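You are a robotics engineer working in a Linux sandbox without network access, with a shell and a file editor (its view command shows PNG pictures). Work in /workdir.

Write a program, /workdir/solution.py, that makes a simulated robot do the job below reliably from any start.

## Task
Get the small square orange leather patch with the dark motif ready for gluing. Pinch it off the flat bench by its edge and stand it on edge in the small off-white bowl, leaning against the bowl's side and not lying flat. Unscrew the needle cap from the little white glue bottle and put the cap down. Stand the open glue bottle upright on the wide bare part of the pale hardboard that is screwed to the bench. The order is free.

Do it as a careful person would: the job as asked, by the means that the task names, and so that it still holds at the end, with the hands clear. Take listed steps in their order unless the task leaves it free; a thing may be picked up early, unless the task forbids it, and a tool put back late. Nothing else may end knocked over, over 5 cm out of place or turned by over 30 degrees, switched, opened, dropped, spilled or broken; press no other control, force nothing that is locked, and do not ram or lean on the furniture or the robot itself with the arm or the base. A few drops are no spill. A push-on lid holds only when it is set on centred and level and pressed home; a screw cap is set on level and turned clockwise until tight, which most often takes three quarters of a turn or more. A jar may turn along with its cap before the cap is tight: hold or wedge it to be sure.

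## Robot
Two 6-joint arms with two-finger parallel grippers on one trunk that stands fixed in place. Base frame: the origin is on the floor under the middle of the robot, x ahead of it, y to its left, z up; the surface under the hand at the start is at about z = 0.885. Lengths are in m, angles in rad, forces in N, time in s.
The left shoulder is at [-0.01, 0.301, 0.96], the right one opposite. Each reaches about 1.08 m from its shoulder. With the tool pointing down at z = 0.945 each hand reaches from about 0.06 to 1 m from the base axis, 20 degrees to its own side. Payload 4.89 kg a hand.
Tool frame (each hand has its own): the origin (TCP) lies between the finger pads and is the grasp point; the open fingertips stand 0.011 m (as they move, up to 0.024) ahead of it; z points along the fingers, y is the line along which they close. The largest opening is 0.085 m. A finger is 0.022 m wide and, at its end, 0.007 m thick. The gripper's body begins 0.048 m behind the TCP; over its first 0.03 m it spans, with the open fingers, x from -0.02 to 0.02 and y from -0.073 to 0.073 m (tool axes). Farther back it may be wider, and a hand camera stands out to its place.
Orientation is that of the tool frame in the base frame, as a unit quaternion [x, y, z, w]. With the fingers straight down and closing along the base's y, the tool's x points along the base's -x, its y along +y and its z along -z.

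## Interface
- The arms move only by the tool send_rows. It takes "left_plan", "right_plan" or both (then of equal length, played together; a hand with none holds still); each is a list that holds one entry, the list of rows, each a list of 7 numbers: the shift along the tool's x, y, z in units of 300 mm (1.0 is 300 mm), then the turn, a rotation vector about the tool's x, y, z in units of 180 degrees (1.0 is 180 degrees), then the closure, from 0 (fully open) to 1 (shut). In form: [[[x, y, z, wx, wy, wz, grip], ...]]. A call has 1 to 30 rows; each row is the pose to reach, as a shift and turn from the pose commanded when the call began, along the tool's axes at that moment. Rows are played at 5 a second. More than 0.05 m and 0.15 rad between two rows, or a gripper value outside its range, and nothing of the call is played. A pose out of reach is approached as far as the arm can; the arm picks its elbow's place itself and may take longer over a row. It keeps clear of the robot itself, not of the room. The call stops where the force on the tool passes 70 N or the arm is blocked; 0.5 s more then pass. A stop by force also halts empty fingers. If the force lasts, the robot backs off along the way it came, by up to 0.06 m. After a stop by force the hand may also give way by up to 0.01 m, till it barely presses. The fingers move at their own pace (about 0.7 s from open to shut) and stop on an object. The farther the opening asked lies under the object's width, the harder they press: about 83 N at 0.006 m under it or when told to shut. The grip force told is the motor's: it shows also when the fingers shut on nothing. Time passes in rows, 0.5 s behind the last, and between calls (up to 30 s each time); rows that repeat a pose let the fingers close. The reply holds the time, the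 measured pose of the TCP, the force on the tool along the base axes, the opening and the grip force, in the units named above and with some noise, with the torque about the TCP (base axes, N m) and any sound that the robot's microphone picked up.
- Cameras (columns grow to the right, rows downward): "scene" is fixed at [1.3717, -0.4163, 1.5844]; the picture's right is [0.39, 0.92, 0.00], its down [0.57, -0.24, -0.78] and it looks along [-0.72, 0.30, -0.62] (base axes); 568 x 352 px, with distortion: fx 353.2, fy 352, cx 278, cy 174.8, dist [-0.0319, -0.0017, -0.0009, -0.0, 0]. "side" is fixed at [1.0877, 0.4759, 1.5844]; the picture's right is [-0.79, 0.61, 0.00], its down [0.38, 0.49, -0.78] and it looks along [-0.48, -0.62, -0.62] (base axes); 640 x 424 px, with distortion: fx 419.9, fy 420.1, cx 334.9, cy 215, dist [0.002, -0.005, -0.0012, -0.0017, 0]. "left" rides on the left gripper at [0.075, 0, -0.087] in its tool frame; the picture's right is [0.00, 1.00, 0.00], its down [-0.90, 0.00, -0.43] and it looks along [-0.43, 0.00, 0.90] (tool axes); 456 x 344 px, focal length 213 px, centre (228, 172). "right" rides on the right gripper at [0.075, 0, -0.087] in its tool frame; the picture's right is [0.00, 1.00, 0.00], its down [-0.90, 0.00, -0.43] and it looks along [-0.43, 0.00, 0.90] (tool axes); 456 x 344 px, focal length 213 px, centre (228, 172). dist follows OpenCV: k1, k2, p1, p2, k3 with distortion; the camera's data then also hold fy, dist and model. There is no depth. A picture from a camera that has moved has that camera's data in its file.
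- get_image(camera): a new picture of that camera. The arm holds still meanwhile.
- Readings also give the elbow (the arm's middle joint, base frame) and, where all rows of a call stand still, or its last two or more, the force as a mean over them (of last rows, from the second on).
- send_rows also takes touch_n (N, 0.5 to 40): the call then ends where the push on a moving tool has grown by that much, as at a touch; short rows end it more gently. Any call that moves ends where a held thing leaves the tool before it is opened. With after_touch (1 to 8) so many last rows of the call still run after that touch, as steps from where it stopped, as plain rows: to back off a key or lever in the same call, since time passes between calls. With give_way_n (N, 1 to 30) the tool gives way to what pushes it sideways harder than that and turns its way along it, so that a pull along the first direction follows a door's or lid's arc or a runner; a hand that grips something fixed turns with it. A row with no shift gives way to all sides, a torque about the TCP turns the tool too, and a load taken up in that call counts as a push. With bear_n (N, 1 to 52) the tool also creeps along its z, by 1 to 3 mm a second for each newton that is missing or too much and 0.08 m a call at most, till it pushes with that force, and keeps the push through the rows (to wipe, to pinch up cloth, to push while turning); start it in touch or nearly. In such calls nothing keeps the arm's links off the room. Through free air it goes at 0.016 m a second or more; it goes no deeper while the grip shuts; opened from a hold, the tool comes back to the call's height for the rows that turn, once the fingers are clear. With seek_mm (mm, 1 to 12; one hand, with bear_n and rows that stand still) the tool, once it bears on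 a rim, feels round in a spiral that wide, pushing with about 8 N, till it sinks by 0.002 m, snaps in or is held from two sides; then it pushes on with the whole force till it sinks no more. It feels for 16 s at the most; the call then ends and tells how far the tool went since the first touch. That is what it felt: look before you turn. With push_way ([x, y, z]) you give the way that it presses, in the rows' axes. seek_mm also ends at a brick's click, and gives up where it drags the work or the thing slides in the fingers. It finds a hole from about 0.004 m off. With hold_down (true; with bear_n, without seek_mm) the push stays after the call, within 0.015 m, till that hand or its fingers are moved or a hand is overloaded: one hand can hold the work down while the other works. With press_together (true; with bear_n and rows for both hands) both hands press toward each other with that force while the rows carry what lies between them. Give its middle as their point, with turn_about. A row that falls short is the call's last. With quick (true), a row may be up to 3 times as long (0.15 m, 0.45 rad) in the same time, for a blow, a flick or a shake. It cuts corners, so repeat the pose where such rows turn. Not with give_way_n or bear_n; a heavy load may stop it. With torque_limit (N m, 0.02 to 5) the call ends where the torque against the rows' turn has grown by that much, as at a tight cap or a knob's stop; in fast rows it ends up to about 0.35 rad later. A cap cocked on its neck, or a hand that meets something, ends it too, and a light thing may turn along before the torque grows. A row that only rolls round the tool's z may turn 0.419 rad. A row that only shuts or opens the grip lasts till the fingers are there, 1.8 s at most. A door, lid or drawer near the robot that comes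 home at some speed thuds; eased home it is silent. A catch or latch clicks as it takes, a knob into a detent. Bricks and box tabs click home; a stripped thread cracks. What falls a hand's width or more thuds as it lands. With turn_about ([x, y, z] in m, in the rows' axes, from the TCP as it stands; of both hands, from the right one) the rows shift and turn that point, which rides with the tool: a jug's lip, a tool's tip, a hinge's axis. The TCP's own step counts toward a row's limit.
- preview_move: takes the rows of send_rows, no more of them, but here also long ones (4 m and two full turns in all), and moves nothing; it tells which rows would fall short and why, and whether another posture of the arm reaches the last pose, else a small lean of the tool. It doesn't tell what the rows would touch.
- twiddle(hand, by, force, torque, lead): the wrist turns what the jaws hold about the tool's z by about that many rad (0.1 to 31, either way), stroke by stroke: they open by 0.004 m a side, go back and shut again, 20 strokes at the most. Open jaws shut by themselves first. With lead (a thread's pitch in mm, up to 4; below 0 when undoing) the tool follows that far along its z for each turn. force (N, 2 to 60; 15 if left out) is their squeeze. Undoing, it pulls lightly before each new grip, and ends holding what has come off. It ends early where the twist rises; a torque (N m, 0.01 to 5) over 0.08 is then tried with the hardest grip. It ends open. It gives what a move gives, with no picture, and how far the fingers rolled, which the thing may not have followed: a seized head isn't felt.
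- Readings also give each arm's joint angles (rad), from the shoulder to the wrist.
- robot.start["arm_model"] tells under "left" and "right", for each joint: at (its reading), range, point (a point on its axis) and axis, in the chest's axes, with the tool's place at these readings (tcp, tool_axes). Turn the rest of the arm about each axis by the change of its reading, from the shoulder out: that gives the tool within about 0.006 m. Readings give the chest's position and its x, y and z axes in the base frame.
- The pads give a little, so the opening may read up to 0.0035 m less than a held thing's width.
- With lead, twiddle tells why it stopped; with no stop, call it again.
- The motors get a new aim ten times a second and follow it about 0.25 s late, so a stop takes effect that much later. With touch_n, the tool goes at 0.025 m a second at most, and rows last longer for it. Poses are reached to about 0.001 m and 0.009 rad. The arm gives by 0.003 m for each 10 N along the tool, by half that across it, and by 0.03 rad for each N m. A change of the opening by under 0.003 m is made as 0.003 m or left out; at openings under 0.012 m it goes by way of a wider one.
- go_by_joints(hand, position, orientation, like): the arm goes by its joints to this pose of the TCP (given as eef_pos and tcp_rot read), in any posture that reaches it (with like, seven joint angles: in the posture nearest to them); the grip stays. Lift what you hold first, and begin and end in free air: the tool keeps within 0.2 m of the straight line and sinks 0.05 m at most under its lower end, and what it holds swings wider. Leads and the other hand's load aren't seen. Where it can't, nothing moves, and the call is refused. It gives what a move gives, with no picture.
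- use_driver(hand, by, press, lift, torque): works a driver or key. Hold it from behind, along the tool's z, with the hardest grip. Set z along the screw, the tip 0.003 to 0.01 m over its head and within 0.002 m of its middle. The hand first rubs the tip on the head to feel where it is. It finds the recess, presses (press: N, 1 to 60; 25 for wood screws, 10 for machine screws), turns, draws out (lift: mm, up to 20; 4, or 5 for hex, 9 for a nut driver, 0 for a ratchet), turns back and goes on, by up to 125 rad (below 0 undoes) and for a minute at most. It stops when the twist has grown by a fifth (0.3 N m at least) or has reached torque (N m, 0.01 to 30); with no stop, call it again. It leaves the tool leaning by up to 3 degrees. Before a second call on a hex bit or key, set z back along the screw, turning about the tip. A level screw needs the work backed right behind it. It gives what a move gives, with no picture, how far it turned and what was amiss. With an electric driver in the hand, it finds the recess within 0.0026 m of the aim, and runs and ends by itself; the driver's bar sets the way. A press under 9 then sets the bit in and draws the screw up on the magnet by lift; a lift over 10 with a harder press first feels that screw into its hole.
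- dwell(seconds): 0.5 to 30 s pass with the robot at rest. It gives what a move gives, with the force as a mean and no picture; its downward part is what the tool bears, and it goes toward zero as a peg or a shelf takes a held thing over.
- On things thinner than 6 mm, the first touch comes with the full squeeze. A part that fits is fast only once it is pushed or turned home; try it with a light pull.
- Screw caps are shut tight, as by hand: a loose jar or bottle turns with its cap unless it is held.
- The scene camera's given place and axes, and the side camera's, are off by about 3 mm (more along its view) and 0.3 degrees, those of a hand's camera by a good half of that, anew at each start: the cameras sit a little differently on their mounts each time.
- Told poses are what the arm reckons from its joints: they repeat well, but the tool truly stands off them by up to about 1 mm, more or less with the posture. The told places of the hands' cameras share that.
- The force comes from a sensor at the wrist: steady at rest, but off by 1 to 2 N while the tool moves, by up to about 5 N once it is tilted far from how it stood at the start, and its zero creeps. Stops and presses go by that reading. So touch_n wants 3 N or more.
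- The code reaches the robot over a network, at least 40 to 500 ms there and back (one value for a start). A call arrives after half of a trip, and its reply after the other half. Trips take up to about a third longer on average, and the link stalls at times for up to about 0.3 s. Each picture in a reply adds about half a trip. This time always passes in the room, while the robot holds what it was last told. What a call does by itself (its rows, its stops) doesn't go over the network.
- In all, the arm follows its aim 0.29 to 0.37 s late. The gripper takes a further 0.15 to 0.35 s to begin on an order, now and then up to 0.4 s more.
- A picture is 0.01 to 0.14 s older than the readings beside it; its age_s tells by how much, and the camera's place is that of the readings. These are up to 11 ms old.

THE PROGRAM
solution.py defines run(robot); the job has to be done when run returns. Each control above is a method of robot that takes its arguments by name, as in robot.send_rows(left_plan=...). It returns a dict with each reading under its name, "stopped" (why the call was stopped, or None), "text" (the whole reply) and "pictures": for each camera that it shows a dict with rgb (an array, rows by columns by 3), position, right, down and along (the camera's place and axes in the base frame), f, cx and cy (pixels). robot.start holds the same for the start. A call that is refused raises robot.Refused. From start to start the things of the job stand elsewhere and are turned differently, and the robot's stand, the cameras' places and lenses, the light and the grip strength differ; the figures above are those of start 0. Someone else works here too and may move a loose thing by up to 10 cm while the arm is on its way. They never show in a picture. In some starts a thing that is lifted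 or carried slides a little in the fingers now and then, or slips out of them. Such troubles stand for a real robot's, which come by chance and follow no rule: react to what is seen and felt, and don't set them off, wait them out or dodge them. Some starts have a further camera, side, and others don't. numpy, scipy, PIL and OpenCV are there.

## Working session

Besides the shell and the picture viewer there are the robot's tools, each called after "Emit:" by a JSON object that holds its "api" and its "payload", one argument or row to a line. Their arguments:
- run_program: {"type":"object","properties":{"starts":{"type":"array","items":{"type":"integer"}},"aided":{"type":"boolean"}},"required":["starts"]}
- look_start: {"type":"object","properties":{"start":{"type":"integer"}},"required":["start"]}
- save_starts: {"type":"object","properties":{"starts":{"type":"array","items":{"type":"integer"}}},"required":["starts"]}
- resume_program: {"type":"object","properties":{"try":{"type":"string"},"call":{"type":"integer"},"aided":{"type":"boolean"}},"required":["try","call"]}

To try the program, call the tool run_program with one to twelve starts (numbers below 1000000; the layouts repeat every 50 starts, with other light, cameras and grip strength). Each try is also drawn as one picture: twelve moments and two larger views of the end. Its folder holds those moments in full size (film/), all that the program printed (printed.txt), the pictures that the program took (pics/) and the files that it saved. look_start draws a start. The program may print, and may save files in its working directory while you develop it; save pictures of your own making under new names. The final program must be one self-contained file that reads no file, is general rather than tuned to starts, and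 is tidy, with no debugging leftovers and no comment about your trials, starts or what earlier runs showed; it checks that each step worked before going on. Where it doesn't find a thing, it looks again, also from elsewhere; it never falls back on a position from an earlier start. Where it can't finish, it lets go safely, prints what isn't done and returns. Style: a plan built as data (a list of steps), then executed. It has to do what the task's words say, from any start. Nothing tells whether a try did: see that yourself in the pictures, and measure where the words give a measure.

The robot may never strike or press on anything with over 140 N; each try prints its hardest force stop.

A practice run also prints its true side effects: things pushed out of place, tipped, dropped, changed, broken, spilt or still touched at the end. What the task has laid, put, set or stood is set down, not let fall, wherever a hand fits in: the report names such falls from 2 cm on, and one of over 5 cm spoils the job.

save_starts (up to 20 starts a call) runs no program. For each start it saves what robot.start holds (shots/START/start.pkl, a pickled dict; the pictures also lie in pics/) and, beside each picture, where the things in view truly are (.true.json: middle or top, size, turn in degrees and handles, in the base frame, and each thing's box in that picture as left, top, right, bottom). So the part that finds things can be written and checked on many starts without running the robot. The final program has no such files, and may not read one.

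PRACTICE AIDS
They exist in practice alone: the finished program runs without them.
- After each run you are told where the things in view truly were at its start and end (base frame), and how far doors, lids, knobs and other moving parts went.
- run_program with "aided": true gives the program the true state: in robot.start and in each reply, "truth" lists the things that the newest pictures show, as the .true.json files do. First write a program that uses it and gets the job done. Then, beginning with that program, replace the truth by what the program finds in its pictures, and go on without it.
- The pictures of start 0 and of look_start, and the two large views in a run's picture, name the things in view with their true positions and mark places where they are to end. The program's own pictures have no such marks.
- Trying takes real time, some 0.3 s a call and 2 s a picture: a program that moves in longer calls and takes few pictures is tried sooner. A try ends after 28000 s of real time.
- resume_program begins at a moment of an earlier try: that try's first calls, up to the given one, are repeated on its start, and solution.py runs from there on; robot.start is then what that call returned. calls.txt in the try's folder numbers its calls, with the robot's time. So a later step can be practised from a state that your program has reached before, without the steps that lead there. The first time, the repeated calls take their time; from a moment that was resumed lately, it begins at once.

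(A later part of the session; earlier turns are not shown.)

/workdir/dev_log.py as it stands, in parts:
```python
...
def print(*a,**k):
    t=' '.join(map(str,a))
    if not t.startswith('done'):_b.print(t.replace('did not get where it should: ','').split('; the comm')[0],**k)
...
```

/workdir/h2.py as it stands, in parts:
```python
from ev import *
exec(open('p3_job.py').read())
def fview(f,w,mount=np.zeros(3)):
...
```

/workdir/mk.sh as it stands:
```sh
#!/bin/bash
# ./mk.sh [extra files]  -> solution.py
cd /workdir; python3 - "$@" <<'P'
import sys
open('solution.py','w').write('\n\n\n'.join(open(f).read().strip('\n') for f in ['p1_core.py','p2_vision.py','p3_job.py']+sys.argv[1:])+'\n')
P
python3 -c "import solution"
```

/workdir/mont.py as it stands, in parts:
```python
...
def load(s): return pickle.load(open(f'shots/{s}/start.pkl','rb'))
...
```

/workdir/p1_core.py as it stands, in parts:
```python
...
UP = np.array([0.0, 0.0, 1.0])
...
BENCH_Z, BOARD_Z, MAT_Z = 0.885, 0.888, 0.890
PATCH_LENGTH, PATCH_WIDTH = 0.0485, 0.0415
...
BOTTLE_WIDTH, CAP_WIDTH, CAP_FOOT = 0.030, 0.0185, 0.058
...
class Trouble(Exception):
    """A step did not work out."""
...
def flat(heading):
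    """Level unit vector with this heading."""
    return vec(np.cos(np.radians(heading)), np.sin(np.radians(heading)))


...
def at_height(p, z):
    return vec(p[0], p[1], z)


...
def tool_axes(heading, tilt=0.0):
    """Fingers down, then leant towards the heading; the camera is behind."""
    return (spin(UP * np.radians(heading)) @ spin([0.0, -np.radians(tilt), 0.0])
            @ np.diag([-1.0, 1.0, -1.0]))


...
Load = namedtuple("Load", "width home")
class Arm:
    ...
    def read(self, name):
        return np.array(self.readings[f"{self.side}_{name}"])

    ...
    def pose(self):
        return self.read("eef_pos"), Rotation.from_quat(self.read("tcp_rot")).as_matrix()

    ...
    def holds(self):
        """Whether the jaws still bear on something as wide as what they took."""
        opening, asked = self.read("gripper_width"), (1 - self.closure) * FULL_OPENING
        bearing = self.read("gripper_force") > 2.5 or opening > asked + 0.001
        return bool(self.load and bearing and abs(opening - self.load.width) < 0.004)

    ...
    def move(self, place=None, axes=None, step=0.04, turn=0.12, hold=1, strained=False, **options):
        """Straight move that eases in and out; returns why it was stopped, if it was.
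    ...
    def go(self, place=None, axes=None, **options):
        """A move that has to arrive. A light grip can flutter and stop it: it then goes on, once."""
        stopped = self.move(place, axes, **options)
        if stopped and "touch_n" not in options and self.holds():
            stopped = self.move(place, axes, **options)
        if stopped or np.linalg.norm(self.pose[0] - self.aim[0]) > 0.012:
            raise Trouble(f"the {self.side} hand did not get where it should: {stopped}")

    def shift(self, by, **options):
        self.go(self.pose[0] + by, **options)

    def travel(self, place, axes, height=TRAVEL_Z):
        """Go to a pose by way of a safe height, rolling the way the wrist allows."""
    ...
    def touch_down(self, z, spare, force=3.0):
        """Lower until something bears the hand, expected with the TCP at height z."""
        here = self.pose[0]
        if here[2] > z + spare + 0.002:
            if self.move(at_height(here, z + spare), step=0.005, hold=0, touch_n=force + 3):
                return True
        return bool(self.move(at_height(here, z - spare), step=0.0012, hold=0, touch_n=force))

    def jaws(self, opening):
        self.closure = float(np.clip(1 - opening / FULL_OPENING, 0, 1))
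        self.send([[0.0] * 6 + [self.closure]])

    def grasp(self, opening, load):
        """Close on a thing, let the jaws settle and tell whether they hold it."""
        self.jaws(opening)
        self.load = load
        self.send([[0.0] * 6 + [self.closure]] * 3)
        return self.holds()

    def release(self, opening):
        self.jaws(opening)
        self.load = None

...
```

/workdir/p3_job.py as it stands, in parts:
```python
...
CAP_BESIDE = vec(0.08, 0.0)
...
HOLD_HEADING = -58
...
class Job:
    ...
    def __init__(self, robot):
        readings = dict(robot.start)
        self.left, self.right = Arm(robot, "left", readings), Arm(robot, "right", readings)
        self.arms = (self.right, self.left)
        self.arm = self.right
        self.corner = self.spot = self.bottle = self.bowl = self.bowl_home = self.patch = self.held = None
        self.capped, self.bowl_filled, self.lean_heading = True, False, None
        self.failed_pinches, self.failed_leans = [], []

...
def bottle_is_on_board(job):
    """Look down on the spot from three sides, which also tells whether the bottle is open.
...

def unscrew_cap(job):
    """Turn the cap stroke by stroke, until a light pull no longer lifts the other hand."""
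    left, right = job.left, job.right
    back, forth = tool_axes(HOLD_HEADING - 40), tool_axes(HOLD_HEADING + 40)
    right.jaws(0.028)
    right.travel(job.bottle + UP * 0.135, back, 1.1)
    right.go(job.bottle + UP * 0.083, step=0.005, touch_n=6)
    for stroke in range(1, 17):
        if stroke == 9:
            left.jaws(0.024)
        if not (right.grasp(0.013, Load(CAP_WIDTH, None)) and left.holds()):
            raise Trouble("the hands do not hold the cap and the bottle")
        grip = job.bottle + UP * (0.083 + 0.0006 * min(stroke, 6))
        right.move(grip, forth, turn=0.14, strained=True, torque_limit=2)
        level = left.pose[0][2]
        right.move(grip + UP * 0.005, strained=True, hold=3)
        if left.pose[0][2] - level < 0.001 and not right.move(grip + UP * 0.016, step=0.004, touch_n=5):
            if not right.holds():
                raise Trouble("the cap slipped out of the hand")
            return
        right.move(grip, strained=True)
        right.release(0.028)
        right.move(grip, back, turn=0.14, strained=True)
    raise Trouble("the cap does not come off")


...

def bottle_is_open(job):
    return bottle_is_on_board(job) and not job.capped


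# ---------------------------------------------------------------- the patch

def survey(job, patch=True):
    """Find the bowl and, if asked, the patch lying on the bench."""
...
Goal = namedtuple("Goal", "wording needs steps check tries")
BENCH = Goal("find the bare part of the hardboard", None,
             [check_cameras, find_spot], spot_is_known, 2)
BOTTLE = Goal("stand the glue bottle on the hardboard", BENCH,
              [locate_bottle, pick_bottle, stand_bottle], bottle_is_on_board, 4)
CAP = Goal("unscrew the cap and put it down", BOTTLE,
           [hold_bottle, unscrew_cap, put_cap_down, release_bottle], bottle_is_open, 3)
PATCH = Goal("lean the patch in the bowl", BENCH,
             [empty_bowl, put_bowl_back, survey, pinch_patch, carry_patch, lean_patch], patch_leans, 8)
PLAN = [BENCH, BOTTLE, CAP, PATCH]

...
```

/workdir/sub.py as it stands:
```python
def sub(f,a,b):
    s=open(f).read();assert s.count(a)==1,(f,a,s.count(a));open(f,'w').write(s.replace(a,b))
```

```bash
cd /workdir; cat mv.py; python3 - <<'P'
import json
M=json.load(open('runs/039_start58/moves.json'))
for m in M:
    if m[1] in('unscrew_cap','let_go','grip_bottle','put_cap_down') and m[0]>130:print(m)
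P
```

```text
import json,sys
M=json.load(open(f'runs/{sys.argv[1]}/moves.json'));a=int(sys.argv[2]);b=int(sys.argv[3])
for k,m in enumerate(M):
    if a<=m[0]<=b:print(k,m[0],m[1],m[3],m[4],(m[5] or '').replace('stopped in ','')[:70],m[6],m[7],m[8],m[9])
[130.1, 'grip_bottle', 801, 'l', 24, None, [0.5891, -0.3102, 1.0415], 0.0464, 0.2, [-1.0, 2.2, 0.8]]
[131.2, 'grip_bottle', 801, 'l', 1, None, [0.5891, -0.3099, 1.0417], 0.0464, 0.1, [-1.1, 1.6, 0.6]]
[132.7, 'grip_bottle', 801, 'l', 3, None, [0.5867, -0.3101, 0.9809], 0.0464, 0.1, [-0.6, 1.4, 0.7]]
[134.2, 'grip_bottle', 803, 'l', 3, None, [0.6036, -0.3359, 0.9553], 0.0464, 0.1, [-0.1, 2.1, 0.5]]
[137.1, 'grip_bottle', 803, 'l', 8, None, [0.6134, -0.3525, 0.9384], 0.0464, 0.1, [-0.3, 1.5, 0.7]]
[140.6, 'grip_bottle', 803, 'l', 11, None, [0.6275, -0.3747, 0.9166], 0.0464, 0.1, [-0.3, 1.5, 0.6]]
[142.5, 'grip_bottle', 807, 'l', 1, None, [0.6276, -0.3746, 0.9168], 0.0288, 14.3, [0.0, 1.5, 0.6]]
[144.1, 'grip_bottle', 807, 'l', 3, None, [0.6275, -0.3746, 0.9168], 0.0288, 14.6, [-0.3, 1.2, 0.9]]
[145.6, 'unscrew_cap', 868, 'r', 1, None, [0.3998, -0.4598, 1.1996], 0.0285, 0.1, [-0.1, 0.1, 0.5]]
[148.7, 'unscrew_cap', 869, 'r', 11, None, [0.5188, -0.426, 1.1487], 0.0285, 0.2, [-0.9, 0.3, 0.7]]
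[151.9, 'unscrew_cap', 869, 'r', 12, None, [0.6372, -0.3915, 1.1008], 0.0285, 0.1, [-0.5, 0.1, 0.4]]
[153.5, 'unscrew_cap', 869, 'r', 3, None, [0.6378, -0.3919, 1.0232], 0.0285, 0.0, [-0.4, 0.0, 1.0]]
[157.3, 'unscrew_cap', 870, 'r', 15, None, [0.6373, -0.3904, 0.9707], 0.0285, 0.0, [-0.6, -0.1, 1.4]]
[159.0, 'unscrew_cap', 874, 'r', 1, None, [0.6377, -0.3904, 0.971], 0.0182, 43.2, [0.5, 0.3, 1.1]]
[160.5, 'unscrew_cap', 874, 'r', 3, None, [0.6377, -0.3904, 0.971], 0.0182, 43.7, [0.5, 0.4, 1.2]]
[164.2, 'unscrew_cap', 877, 'r', 14, None, [0.637, -0.3902, 0.9717], 0.0182, 43.5, [-0.3, -0.1, 0.8]]
[165.9, 'unscrew_cap', 879, 'r', 4, None, [0.6369, -0.3902, 0.9747], 0.0182, 43.6, [-1.0, 0.9, -4.5]]
[167.2, 'unscrew_cap', 884, 'r', 2, None, [0.637, -0.3902, 0.9719], 0.0182, 43.5, [-1.3, 0.9, 0.5]]
[168.9, 'unscrew_cap', 885, 'r', 1, None, [0.6373, -0.3904, 0.9719], 0.0285, 0.0, [-0.3, 0.2, 1.2]]
[172.6, 'unscrew_cap', 886, 'r', 14, None, [0.6372, -0.3903, 0.9719], 0.0285, 0.0, [-0.1, 0.1, 1.0]]
[174.3, 'unscrew_cap', 874, 'r', 1, None, [0.6372, -0.3903, 0.9719], 0.0182, 43.6, [-0.3, 0.0, 0.8]]
[175.9, 'unscrew_cap', 874, 'r', 3, None, [0.6372, -0.3903, 0.9719], 0.0182, 43.1, [-0.1, 0.1, 0.8]]
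[179.6, 'unscrew_cap', 877, 'r', 14, None, [0.6373, -0.3904, 0.9726], 0.0182, 43.4, [0.5, -0.5, 0.4]]
[181.2, 'unscrew_cap', 879, 'r', 4, None, [0.6372, -0.39, 0.9758], 0.0182, 43.4, [-0.1, -0.6, -4.3]]
[182.5, 'unscrew_cap', 884, 'r', 2, None, [0.6374, -0.3902, 0.9727], 0.0182, 43.9, [0.2, -0.6, 0.3]]
[184.0, 'unscrew_cap', 885, 'r', 1, None, [0.6374, -0.3902, 0.9727], 0.0285, 0.0, [0.5, -0.4, 1.1]]
[187.7, 'unscrew_cap', 886, 'r', 14, None, [0.6374, -0.3901, 0.9727], 0.0285, 0.0, [-0.4, 0.3, 1.1]]
[189.2, 'unscrew_cap', 874, 'r', 1, None, [0.6375, -0.3902, 0.9727], 0.0189, 44.0, [-0.5, 0.1, 0.6]]
[190.7, 'unscrew_cap', 874, 'r', 3, None, [0.6375, -0.3902, 0.9727], 0.0189, 43.1, [-0.6, -0.2, 0.5]]
[194.4, 'unscrew_cap', 877, 'r', 14, None, [0.6374, -0.3901, 0.9734], 0.0182, 43.4, [-2.2, 1.1, 3.7]]
[196.1, 'unscrew_cap', 879, 'r', 4, None, [0.6375, -0.3903, 0.9765], 0.0182, 43.8, [-1.7, 0.0, -3.9]]
[197.4, 'unscrew_cap', 884, 'r', 2, None, [0.6376, -0.3902, 0.9736], 0.0182, 43.7, [-0.8, -0.2, 1.5]]
[198.9, 'unscrew_cap', 885, 'r', 1, None, [0.6374, -0.39, 0.9725], 0.0285, 0.0, [0.7, -0.6, 0.6]]
[202.6, 'unscrew_cap', 886, 'r', 14, None, [0.6377, -0.3905, 0.9726], 0.0285, 0.1, [0.0, -0.4, 1.2]]
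[204.8, 'unscrew_cap', 874, 'r', 1, None, [0.6375, -0.3905, 0.9727], 0.0179, 44.1, [-0.3, -0.2, 1.3]]
[206.3, 'unscrew_cap', 874, 'r', 3, None, [0.6375, -0.3905, 0.9727], 0.0179, 44.2, [-0.3, -0.5, 1.5]]
[210.0, 'unscrew_cap', 877, 'r', 14, None, [0.6377, -0.3903, 0.9734], 0.0179, 44.0, [-0.9, 0.6, 0.6]]
[211.7, 'unscrew_cap', 879, 'r', 4, None, [0.6374, -0.3902, 0.9769], 0.0179, 43.8, [-0.5, 0.3, -4.8]]
[213.0, 'unscrew_cap', 884, 'r', 2, None, [0.6378, -0.3903, 0.9735], 0.0179, 43.3, [-0.4, 0.0, 0.2]]
[214.5, 'unscrew_cap', 885, 'r', 1, None, [0.6378, -0.3903, 0.9735], 0.0285, 0.1, [-0.1, 0.0, 1.2]]
[218.2, 'unscrew_cap', 886, 'r', 14, None, [0.6378, -0.3901, 0.9735], 0.0285, 0.1, [-0.2, 0.0, 0.6]]
[220.3, 'unscrew_cap', 874, 'r', 1, None, [0.637, -0.3901, 0.9734], 0.0195, 42.6, [-1.3, 0.0, 1.0]]
[221.8, 'unscrew_cap', 874, 'r', 3, None, [0.637, -0.3901, 0.9734], 0.0195, 42.6, [-1.4, 0.1, 1.0]]
[225.6, 'unscrew_cap', 877, 'r', 14, None, [0.6369, -0.3908, 0.9737], 0.0195, 41.9, [-0.6, -0.5, 0.8]]
[227.3, 'unscrew_cap', 879, 'r', 4, None, [0.6375, -0.3904, 0.9775], 0.0195, 41.8, [-1.9, -1.6, -4.1]]
[228.6, 'unscrew_cap', 884, 'r', 2, None, [0.638, -0.3906, 0.9774], 0.0195, 41.4, [-1.4, -0.5, 9.2]]
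[230.3, 'unscrew_cap', 885, 'r', 1, None, [0.6381, -0.3904, 0.9772], 0.0282, 0.0, [-0.4, 0.0, 1.2]]
[234.0, 'unscrew_cap', 886, 'r', 14, None, [0.6375, -0.3908, 0.9743], 0.0282, 0.0, [-0.2, 0.6, 1.3]]
[235.5, 'unscrew_cap', 874, 'r', 1, None, [0.6375, -0.3908, 0.9743], 0.0128, 0.1, [-0.2, 0.1, 1.5]]
[237.0, 'unscrew_cap', 874, 'r', 3, None, [0.6375, -0.3908, 0.9743], 0.0128, 0.1, [-0.3, 0.2, 1.4]]
[238.7, 'let_go', 287, 'r', 1, None, [0.6375, -0.3908, 0.9743], 0.0314, 0.1, [-0.4, 0.2, 1.7]]
[241.6, 'let_go', 290, 'r', 10, None, [0.6375, -0.3905, 1.0338], 0.0314, 0.1, [-0.4, -0.5, 0.2]]
[243.2, 'let_go', 285, 'l', 14, "stopped in row 4 (left hand): the force on the tool changed by as much as was asked; the commanded pose now lies on the row's line, as far along as the tool got", [0.6277, -0.3748, 0.9167], 0.0291, 22.5, [0.0, 1.8, 1.3]]
[244.7, 'let_go', 287, 'l', 1, None, [0.6276, -0.3748, 0.9166], 0.0422, 0.0, [-0.3, 1.7, 0.4]]
[247.6, 'let_go', 290, 'l', 10, None, [0.6032, -0.3359, 0.9554], 0.0422, 0.1, [-0.3, 1.9, 0.2]]
```

View /workdir/runs/039_start58/film.png

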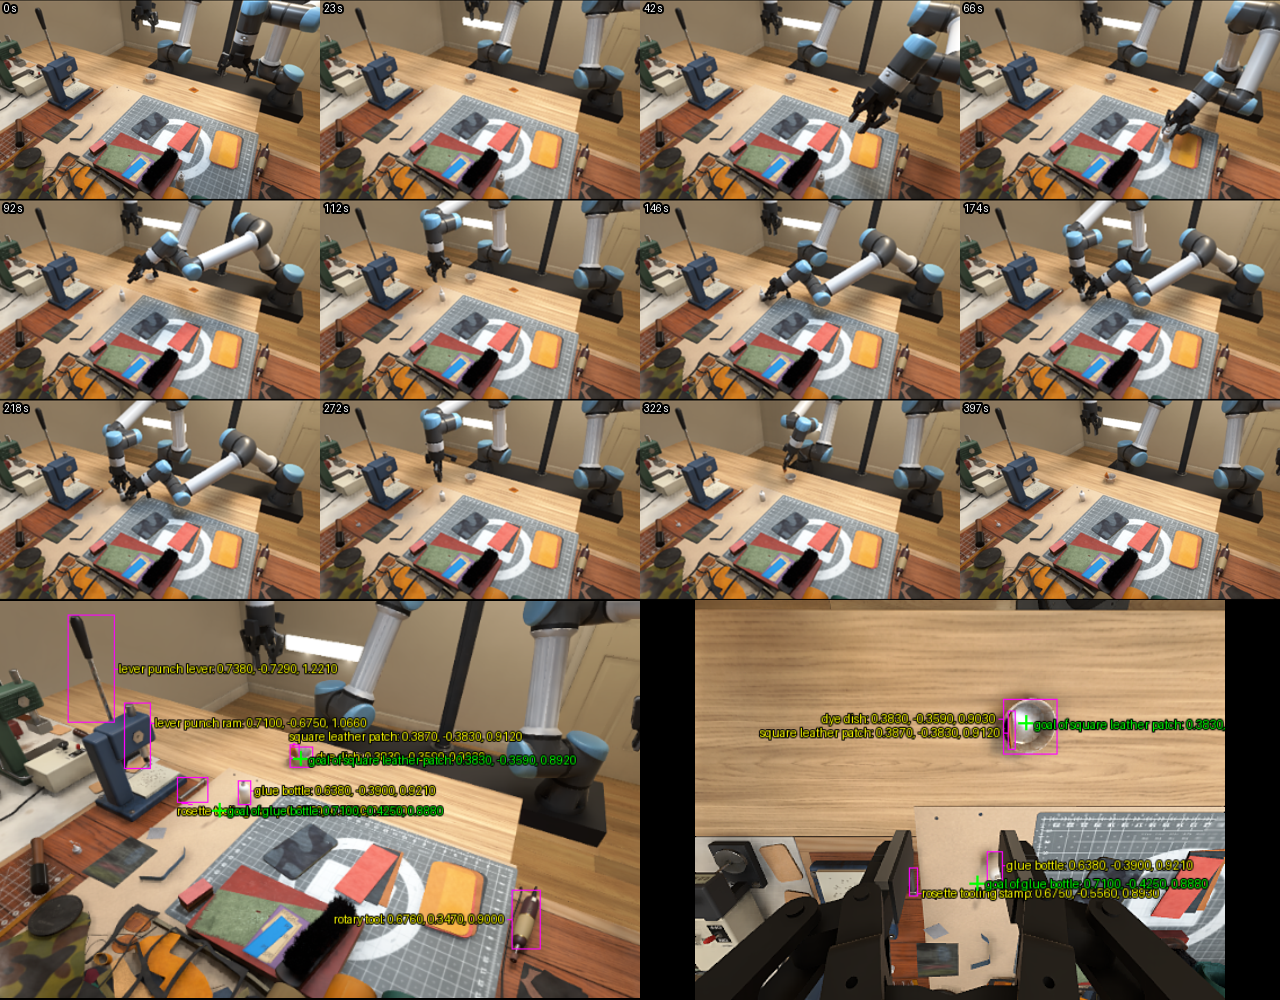

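```bash
cd /workdir; cat > cs.py <<'P'
import json,glob,sys
for f in sorted(sum([glob.glob(f'runs/{p}/moves.json') for p in sys.argv[1].split(',')],[])):
    M=[m for m in json.load(open(f)) if m[1]=='unscrew_cap']
    out=[];k=0
    while k<len(M):
        m=M[k]
        if m[8]>10 and m[4]>10 and k+2<len(M):
            p,b=M[k+1],M[k+2]
            out.append('w%.1f %+.0f|%.1f %+.1f|%.1f %+.0f%s'%(m[7]*1e3,m[9][2],(p[6][2]-m[6][2])*1e3,p[9][2],(b[6][2]-m[6][2])*1e3,b[9][2],'!' if (m[5] or p[5] or b[5]) else ''));k+=3
        else:k+=1
    print(f.split('/')[1][:11].ljust(11),len(out),'  '.join(out[-3:]))
P
python3 cs.py '03[0479]_*'
```

```text
030_start0  5 w18.4 +0|3.4 -5.2|0.2 +0  w18.4 +3|3.0 -4.0|0.3 +1  w19.1 -0|5.0 -0.5|15.2 -0
030_start10 5 w18.4 +0|3.0 -4.8|-0.1 +0  w18.4 +0|3.1 -7.1|-0.1 -0  w19.6 +2|4.6 -0.1|15.5 -1
030_start11 6 w18.2 -1|2.5 -6.1|0.1 -0  w20.1 -1|2.3 -8.1|-0.1 -1  w18.2 +1|4.0 -1.1|16.1 -1
030_start13 0 
030_start14 5 w18.8 -0|2.1 -6.8|0.0 -4  w18.0 +0|2.1 -8.1|-0.1 -1  w19.2 +2|4.5 -0.3|14.8 -1
030_start15 5 w18.4 +3|2.5 -5.4|-0.1 +0  w18.4 -0|3.2 -5.8|0.1 -1  w19.6 +0|4.1 -0.8|15.5 -1
030_start16 5 w18.8 +2|3.3 -4.8|0.0 +1  w18.4 +0|3.2 -5.1|0.1 -0  w19.6 -1|4.4 -0.4|16.0 -1
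030_start17 5 w18.4 +2|2.9 -5.1|0.1 +1  w18.4 -0|3.1 -4.7|0.2 +0  w19.6 +3|3.8 +0.3|15.9 -0
030_start5  5 w18.8 -0|4.3 -4.8|0.9 +2  w18.0 +1|3.4 -5.4|0.2 -1  w19.6 -1|4.4 -0.7|15.1 -1
030_start7  6 w18.5 +2|2.4 -4.5|-0.1 +1  w20.0 -0|2.7 -6.5|0.1 +0  w18.5 +0|5.4 -0.5|15.8 -1
030_start8  5 w18.4 +0|3.1 -5.1|0.0 -0  w18.4 +2|2.5 -4.5|0.1 +1  w19.6 -0|4.9 -0.4|15.5 -0
030_start9  5 w19.6 +0|2.0 -7.1|-0.1 +0  w18.4 +0|2.6 -4.4|0.0 +1  w19.6 +0|4.0 +0.2|16.0 -0
034_start11 6 w18.2 +1|2.0 -5.0|0.0 +1  w20.1 -1|2.9 -8.2|0.0 -1  w18.2 -1|4.2 -1.9|15.3 -1
034_start13 5 w18.4 +2|2.4 -5.6|0.0 +1  w18.4 +0|2.7 -6.4|0.1 +0  w19.0 -0|5.2 -0.1|15.7 -0
034_start18 5 w18.3 +0|3.2 -4.8|0.1 -0  w18.3 -0|2.8 -5.2|-0.2 -0  w19.7 +0|5.1 -0.2|16.6 +0
034_start19 5 w18.9 -0|2.5 -4.6|0.1 +1  w18.0 +2|2.4 -4.2|0.1 +1  w19.6 +3|4.0 -0.6|14.9 -0
034_start20 5 w18.4 -0|2.8 -6.8|-0.1 -1  w18.4 +3|2.3 -5.7|0.0 -0  w19.6 +0|5.1 -0.3|16.3 +0
034_start32 5 w18.2 +0|2.8 -5.6|0.2 +1  w18.2 +3|2.7 -4.8|0.0 +1  w19.5 +0|5.1 +0.4|15.7 -0
034_start37 5 w18.3 +0|2.9 -5.1|0.0 -0  w18.3 +2|2.9 -5.8|0.1 +0  w19.6 +0|5.5 +0.1|14.9 -1
034_start7  6 w18.5 +2|2.6 -4.9|-0.1 +2  w20.0 +0|2.3 -5.6|0.1 +2  w18.5 -0|4.9 -0.2|15.9 -1
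037_start18 5 w18.3 +0|3.2 -4.7|0.3 -0  w18.3 +3|2.3 -4.3|-0.2 +1  w19.7 +0|4.9 +0.0|15.4 +0
037_start21 5 w19.1 -0|3.1 -5.1|0.0 +0  w18.5 -0|3.2 -5.4|-0.2 +1  w19.5 +0|4.5 -0.5|15.5 -1
037_start23 5 w18.4 -0|3.1 -7.1|0.3 -2  w18.4 +0|3.2 -7.3|0.4 -2  w19.6 +2|4.1 -0.3|14.8 -0
037_start26 5 w18.4 +2|2.9 -5.2|0.0 -0  w18.4 +0|2.6 -6.0|0.3 +0  w19.6 -1|4.9 -0.1|15.4 -0
037_start27 5 w18.4 +0|3.0 -4.2|-0.1 -0  w18.4 -0|3.1 -4.6|0.1 +1  w19.6 +0|4.5 +0.0|15.6 +0
037_start28 5 w18.7 +3|3.2 -4.8|0.4 +1  w17.9 -0|3.3 -6.1|-0.1 -0  w19.5 +2|4.1 -0.3|15.6 -1
037_start31 5 w18.4 +0|3.1 -6.0|0.2 -1  w18.4 +2|2.2 -6.0|-0.1 +1  w20.0 +0|4.4 -0.3|16.7 -1
037_start32 6 w18.2 -0|3.3 -6.3|-0.1 -0  w19.5 +0|3.7 -4.7|0.6 +1  w18.2 +0|4.8 -0.6|16.5 -0
037_start33 5 w18.9 +0|2.7 -6.1|0.1 +0  w17.8 +0|3.4 -6.4|0.4 -0  w19.6 +0|4.8 -0.4|15.6 -1
037_start36 5 w18.4 -0|3.3 -5.4|0.0 -0  w18.4 -0|2.8 -5.5|-0.1 -1  w19.6 +2|3.8 -0.2|15.0 -1
037_start39 5 w18.3 +1|3.0 -5.1|-0.2 +0  w18.3 +0|3.6 -5.2|0.4 +0  w19.5 +0|4.1 -0.2|15.7 +0
037_start7  5 w18.5 -0|3.0 -5.7|-0.1 +1  w18.5 -0|3.4 -6.0|-0.1 +1  w19.6 +2|4.1 -0.2|15.0 -0
039_start52 5 w18.2 -0|3.5 -5.7|0.0 -1  w18.2 +0|3.1 -5.2|-0.1 +1  w19.4 +0|4.6 +0.0|15.2 +0
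039_start54 5 w18.4 +0|3.0 -5.0|0.2 -0  w18.4 +0|2.7 -5.5|-0.1 +1  w19.6 +0|5.0 -0.3|15.2 -0
039_start56 5 w18.4 +0|3.0 -5.1|-0.1 +1  w18.4 -0|3.2 -5.7|0.1 -0  w19.6 -0|5.0 -0.3|15.8 -0
039_start58 5 w18.2 +4|3.1 -3.9|0.2 +2  w17.9 +1|3.5 -4.8|0.1 +0  w19.5 +1|3.8 -4.1|3.7 +9
039_start60 5 w18.4 -0|3.0 -5.0|-0.1 -0  w18.4 -0|3.2 -5.6|0.1 +0  w19.0 -0|5.2 -0.3|15.5 -0
039_start62 5 w18.2 -0|2.4 -7.0|0.0 +1  w18.2 +2|2.3 -5.7|0.2 +2  w19.8 -0|5.4 -0.8|16.7 -1
039_start64 5 w18.2 +0|2.9 -5.7|-0.2 -0  w18.2 -0|3.2 -6.4|0.1 +1  w19.4 +0|5.1 -0.4|15.9 +0
039_start66 5 w18.4 +1|3.5 -5.7|0.0 +0  w18.4 +0|3.1 -5.0|0.0 +0  w19.1 +0|5.0 -0.3|16.1 -0
039_start69 5 w18.4 +0|2.8 -5.6|-0.1 +0  w18.4 +3|2.6 -4.9|0.3 +1  w19.6 +0|5.1 -0.4|15.6 -1
039_start72 5 w18.5 +2|2.3 -6.9|0.0 +1  w18.5 +3|2.4 -6.0|0.2 +2  w19.6 -0|4.4 -0.2|15.9 -0
039_start74 5 w18.3 +3|2.7 -5.2|0.2 +1  w18.3 +0|2.6 -6.0|-0.1 -0  w19.5 +3|3.9 -0.2|15.1 -0
039_start75 5 w18.4 +0|3.4 -5.9|-0.1 +0  w18.4 +0|2.7 -5.3|0.0 +1  w19.6 +1|4.8 -0.1|16.0 +0
```

```bash
cd /workdir && python3 - <<'P'
import json
for r in ('039_start66','039_start62'):
    M=json.load(open(f'runs/{r}/moves.json'))
    k=[i for i,m in enumerate(M) if m[1]=='let_go'][0]
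    print(r)
    for m in M[k-8:k+2]:print(m[0],m[1],m[3],m[4],(m[5] or '')[:70],*m[6:])
    L=json.load(open(f'runs/{r}/log.json'))
    for l in L:
        for f in l['found']:
            if f[0]=='find_flat_patch' and f[1]:print(l['t'],[round(x,3) for x in f[1][0]])
P
```

```text
039_start66
276.6 pinch_patch r 1  [0.2907, -0.1122, 0.906] 0.0421 12.4 [1.2, -2.4, 5.6]
277.9 pinch_patch r 3  [0.2907, -0.1122, 0.906] 0.0421 12.0 [1.3, -2.6, 5.3]
280.2 pinch_patch r 8  [0.2901, -0.1127, 0.9226] 0.0421 12.4 [0.6, -3.0, -1.9]
283.8 carry_patch r 14  [0.2904, -0.1134, 0.9815] 0.0421 12.8 [-0.5, 0.9, -0.5]
286.8 hover_by_bowl r 11  [0.33, -0.2051, 0.9903] 0.0421 11.8 [0.1, 0.5, -0.5]
289.9 hover_by_bowl r 12  [0.3707, -0.297, 1.0001] 0.0421 12.1 [-0.2, -0.2, -0.6]
292.1 lower_into_bowl r 3  [0.3595, -0.277, 0.9847] 0.0421 11.7 [0.2, -0.7, -0.6]
293.8 lower_into_bowl r 9 stopped in row 6 (right hand): the held thing left the tool; the comma [0.36, -0.2781, 0.9555] 0.0396 0.1 [0.0, -0.3, -0.3]
295.1 let_go r 1  [0.3598, -0.2781, 0.9554] 0.054 0.1 [-0.4, -0.2, -0.1]
297.8 let_go r 10  [0.351, -0.2636, 1.0128] 0.0536 0.0 [-0.3, -0.3, -1.1]
259.9 [0.273, -0.133, 0.886]
267.7 [0.272, -0.133, 0.886]
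270.2 [0.272, -0.133, 0.886]
275.2 [0.272, -0.132, 0.886]
351.5 [0.362, -0.353, 0.886]
360.3 [0.364, -0.353, 0.886]
362.7 [0.364, -0.353, 0.886]
367.6 [0.364, -0.354, 0.886]
039_start62
270.4 pinch_patch r 7  [0.5136, -0.1557, 0.9568] 0.0502 0.0 [-1.5, 1.0, 1.0]
273.0 pinch_patch r 8  [0.5167, -0.1564, 0.9182] 0.0502 0.1 [-1.0, 0.5, 1.1]
274.3 pinch_patch r 2  [0.5168, -0.1565, 0.9128] 0.0502 0.0 [-1.6, 1.1, 1.3]
276.3 pinch_patch r 14 stopped in row 7 (right hand): the force on the tool changed by as muc [0.5172, -0.1564, 0.909] 0.0502 0.1 [-1.2, 0.8, 1.3]
277.4 pinch_patch r 2  [0.5172, -0.1563, 0.9089] 0.0502 0.5 [-1.3, 0.7, 3.6]
278.9 pinch_patch r 1  [0.5179, -0.1565, 0.9094] 0.041 2.5 [0.7, -0.1, 6.3]
280.2 pinch_patch r 3  [0.5179, -0.1564, 0.9094] 0.041 3.1 [0.7, -0.2, 6.4]
282.5 pinch_patch r 8  [0.517, -0.1568, 0.9253] 0.0407 0.0 [-1.4, 0.6, 0.6]
283.8 let_go r 1  [0.517, -0.1568, 0.9252] 0.054 0.0 [-1.4, 0.5, 0.8]
286.5 let_go r 10  [0.5514, -0.122, 0.9598] 0.054 0.1 [-1.5, 0.4, 0.7]
262.4 [0.496, -0.174, 0.886]
270.4 [0.498, -0.175, 0.886]
273.0 [0.498, -0.175, 0.886]
277.4 [0.498, -0.175, 0.886]
299.9 [0.496, -0.175, 0.886]
313.3 [0.497, -0.176, 0.886]
315.9 [0.497, -0.176, 0.886]
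320.5 [0.497, -0.176, 0.886]
```

```bash
cd /workdir && python3 - <<'P'
from sub import sub
s=open('p3_job.py').read()
a=s.index('def unscrew_cap(job):');b=s.index('def bottle_is_open(job):')
s=s[:a]+'''def cap_comes_off(job, grip):
    """Pull lightly. A cap that is still on its thread lifts the other hand, and then goes back to its seat."""
    left, right = job.left, job.right
    level = left.pose[0][2]
    right.move(grip + UP * 0.005, strained=True, hold=3)
    if left.pose[0][2] - level > 0.001:
        right.move(grip, strained=True)
        if right.pose[0][2] - grip[2] < 0.002:
            return False
    if right.move(grip + UP * 0.016, step=0.004, touch_n=5):
        right.move(grip, strained=True)
        return False
    return True


def unscrew_cap(job):
    """Turn the cap stroke by stroke, until it comes off."""
    left, right = job.left, job.right
    back, forth = tool_axes(HOLD_HEADING - 40), tool_axes(HOLD_HEADING + 40)
    right.jaws(0.028)
    right.travel(job.bottle + UP * 0.135, back, 1.1)
    right.go(job.bottle + UP * 0.083, step=0.005, touch_n=6)
    for stroke in range(1, 17):
        if stroke == 9:
            left.jaws(0.024)
        if not (right.grasp(0.013, Load(CAP_WIDTH, None)) and left.holds()):
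            raise Trouble("the hands do not hold the cap and the bottle")
        grip = job.bottle + UP * (0.083 + 0.0006 * min(stroke, 6))
        right.move(grip, forth, turn=0.14, strained=True, torque_limit=2)
        if cap_comes_off(job, grip):
            return
        right.release(0.028)
        right.move(grip, back, turn=0.14, strained=True)
    raise Trouble("the cap does not come off")


def put_cap_down(job):
    arm = job.right
    arm.go(at_height(job.spot + CAP_BESIDE, arm.pose[0][2]), tool_axes(HOLD_HEADING), step=0.02)
    if not (arm.holds() and arm.touch_down(BOARD_Z + 0.083 - CAP_FOOT, 0.008) and arm.holds()):
        raise Trouble("the cap was not set on the hardboard")
    arm.release(0.03)
    job.cap_set_down = True
    arm.shift(UP * 0.14, step=0.015)


'''+s[b:]
open('p3_job.py','w').write(s)
P
python3 cs.py '039_start58'; python3 - <<'P'
import json,glob
# return height relative to aim is not logged; compare with the turn's end height
import numpy as np
d=[]
for f in glob.glob('/workdir/runs/03[0479]_*/moves.json'):
    M=[m for m in json.load(open(f)) if m[1]=='unscrew_cap'];n=0
    for k,m in enumerate(M[:-2]):
        if m[8]>10 and m[4]>10:
            n+=1;b=M[k+2]
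            if b[6][2]-m[6][2]<.01:d.append((round((b[6][2]-(.888+.083+.0006*min(n,6)))*1e3,1),n,f.split('/')[3]))
d.sort();print(len(d),d[:3],d[-8:])
P
```

```text
039_start58 5 w18.2 +4|3.1 -3.9|0.2 +2  w17.9 +1|3.5 -4.8|0.1 +0  w19.5 +1|3.8 -4.1|3.7 +9
178 [(-0.6, 3, '030_start9'), (-0.3, 3, '039_start66'), (-0.2, 2, '030_start9')] [(1.1, 1, '037_start27'), (1.1, 3, '030_start15'), (1.1, 3, '034_start13'), (1.1, 4, '039_start69'), (1.2, 4, '030_start8'), (1.3, 4, '037_start31'), (3.4, 5, '039_start58'), (7.7, 2, '037_start21')]
```

```bash
cd /workdir && grep -n "cap_comes_off\|cap_set_down" p3_job.py; python3 - <<'P'
import json
M=[m for m in json.load(open('runs/037_start21/moves.json')) if m[1]=='unscrew_cap']
for m in M[3:22]:print(m[0],m[3],m[4],(m[5] or '')[:60],*m[6:])
P
```

```text
173:def cap_comes_off(job, grip):
202:        if cap_comes_off(job, grip):
215:    job.cap_set_down = True
234.1 r 3  [0.6367, -0.2885, 1.0231] 0.0283 0.1 [-0.2, 0.3, 0.1]
238.0 r 15  [0.6367, -0.2882, 0.9712] 0.0283 0.0 [0.4, -0.1, 0.0]
240.1 r 1  [0.6375, -0.2883, 0.9715] 0.0185 45.7 [0.5, 0.6, 0.1]
241.6 r 3  [0.6375, -0.2883, 0.9715] 0.0185 46.2 [1.0, 0.4, 0.0]
245.2 r 14  [0.6373, -0.288, 0.9724] 0.0185 45.6 [2.9, -1.5, 1.9]
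246.9 r 4  [0.6374, -0.2887, 0.9743] 0.0185 45.5 [2.4, -0.9, -4.8]
248.2 r 2  [0.6372, -0.2882, 0.9723] 0.0185 46.1 [2.3, -1.3, 1.4]
249.6 r 1  [0.6365, -0.2876, 0.9714] 0.0283 0.1 [0.3, 0.0, -0.3]
253.3 r 14  [0.637, -0.288, 0.9715] 0.0283 0.1 [0.3, 0.1, 0.0]
255.6 r 1  [0.6374, -0.2879, 0.9718] 0.0185 45.8 [1.9, -0.4, 0.1]
257.2 r 3  [0.6374, -0.2879, 0.9718] 0.0185 45.3 [1.8, 0.2, 0.1]
260.9 r 14  [0.6372, -0.2882, 0.9725] 0.0185 45.9 [0.5, -0.6, -0.1]
263.3 r 4  [0.6372, -0.2883, 0.9777] 0.0185 42.8 [0.1, -0.1, 1.7]
265.0 r 7 stopped in row 5 (right hand): the force on the tool changed [0.6369, -0.2884, 0.9799] 0.0185 42.3 [0.1, 0.3, -1.2]
266.3 r 2  [0.6373, -0.2883, 0.9776] 0.0185 42.4 [-0.1, -1.9, 12.8]
268.0 r 1  [0.6365, -0.2877, 0.9717] 0.0279 0.0 [-0.2, -0.2, 0.4]
271.9 r 15  [0.6364, -0.2879, 0.9722] 0.0279 0.1 [-0.3, -0.1, -0.3]
273.5 r 1  [0.6375, -0.2879, 0.9722] 0.0191 58.0 [1.2, 0.6, -0.2]
275.0 r 3  [0.6374, -0.2879, 0.9721] 0.0191 57.8 [1.4, 0.8, -0.4]
```

```bash
cd /workdir && python3 - <<'P'
from sub import sub
sub('p3_job.py','''        if cap_comes_off(job, grip):
            return
''','''        if cap_comes_off(job, grip):
            if not right.holds():
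                raise Trouble("the cap slipped out of the hand")
            return
''')
sub('p3_job.py','''        self.capped, self.bowl_filled, self.lean_heading = True, False, None
''','''        self.capped, self.cap_set_down, self.bowl_filled, self.lean_heading = True, False, False, None
''')
sub('p3_job.py','''    return bottle_is_on_board(job) and not job.capped
''','''    return bottle_is_on_board(job) and not job.capped


def cap_was_set_down(job):
    return job.cap_set_down
''')
sub('p3_job.py','''CAP = Goal("unscrew the cap and put it down", BOTTLE,
           [hold_bottle, unscrew_cap, put_cap_down, release_bottle], bottle_is_open, 3)
''','''CAP = Goal("unscrew the cap", BOTTLE,
           [hold_bottle, unscrew_cap, put_cap_down, release_bottle], bottle_is_open, 3)
CAP_DOWN = Goal("put the cap down without letting it fall", CAP, [], cap_was_set_down, 1)
''')
sub('p3_job.py','PLAN = [BENCH, BOTTLE, CAP, PATCH]','PLAN = [BENCH, BOTTLE, CAP, CAP_DOWN, PATCH]')
P
cat > dev_flat.py <<'P'
_lean=lean_patch;_N=[0]
def lean_patch(job):
    _N[0]+=1
    if _N[0]>1:return _lean(job)
    arm=job.arm;place,axes=arm.aim
    arm.go(place+flat(job.lean_heading)*.004,step=.002)
    arm.release(PATCH_WIDTH+.0021)
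    arm.shift(-axes[:,2]*.035,step=.005)
PATCH=PATCH._replace(steps=PATCH.steps[:-1]+[lean_patch])
PLAN=[BENCH,PATCH]
_mb=move_bowl
def move_bowl(job,arm,heading,stations):
    print('[%s %s %d]'%('tip' if len(stations)>4 else 'shift',arm.side[0],heading),end=' ');return _mb(job,arm,heading,stations)
P
./mk.sh dev_log.py dev_flat.py
```

```text
(no output)
```

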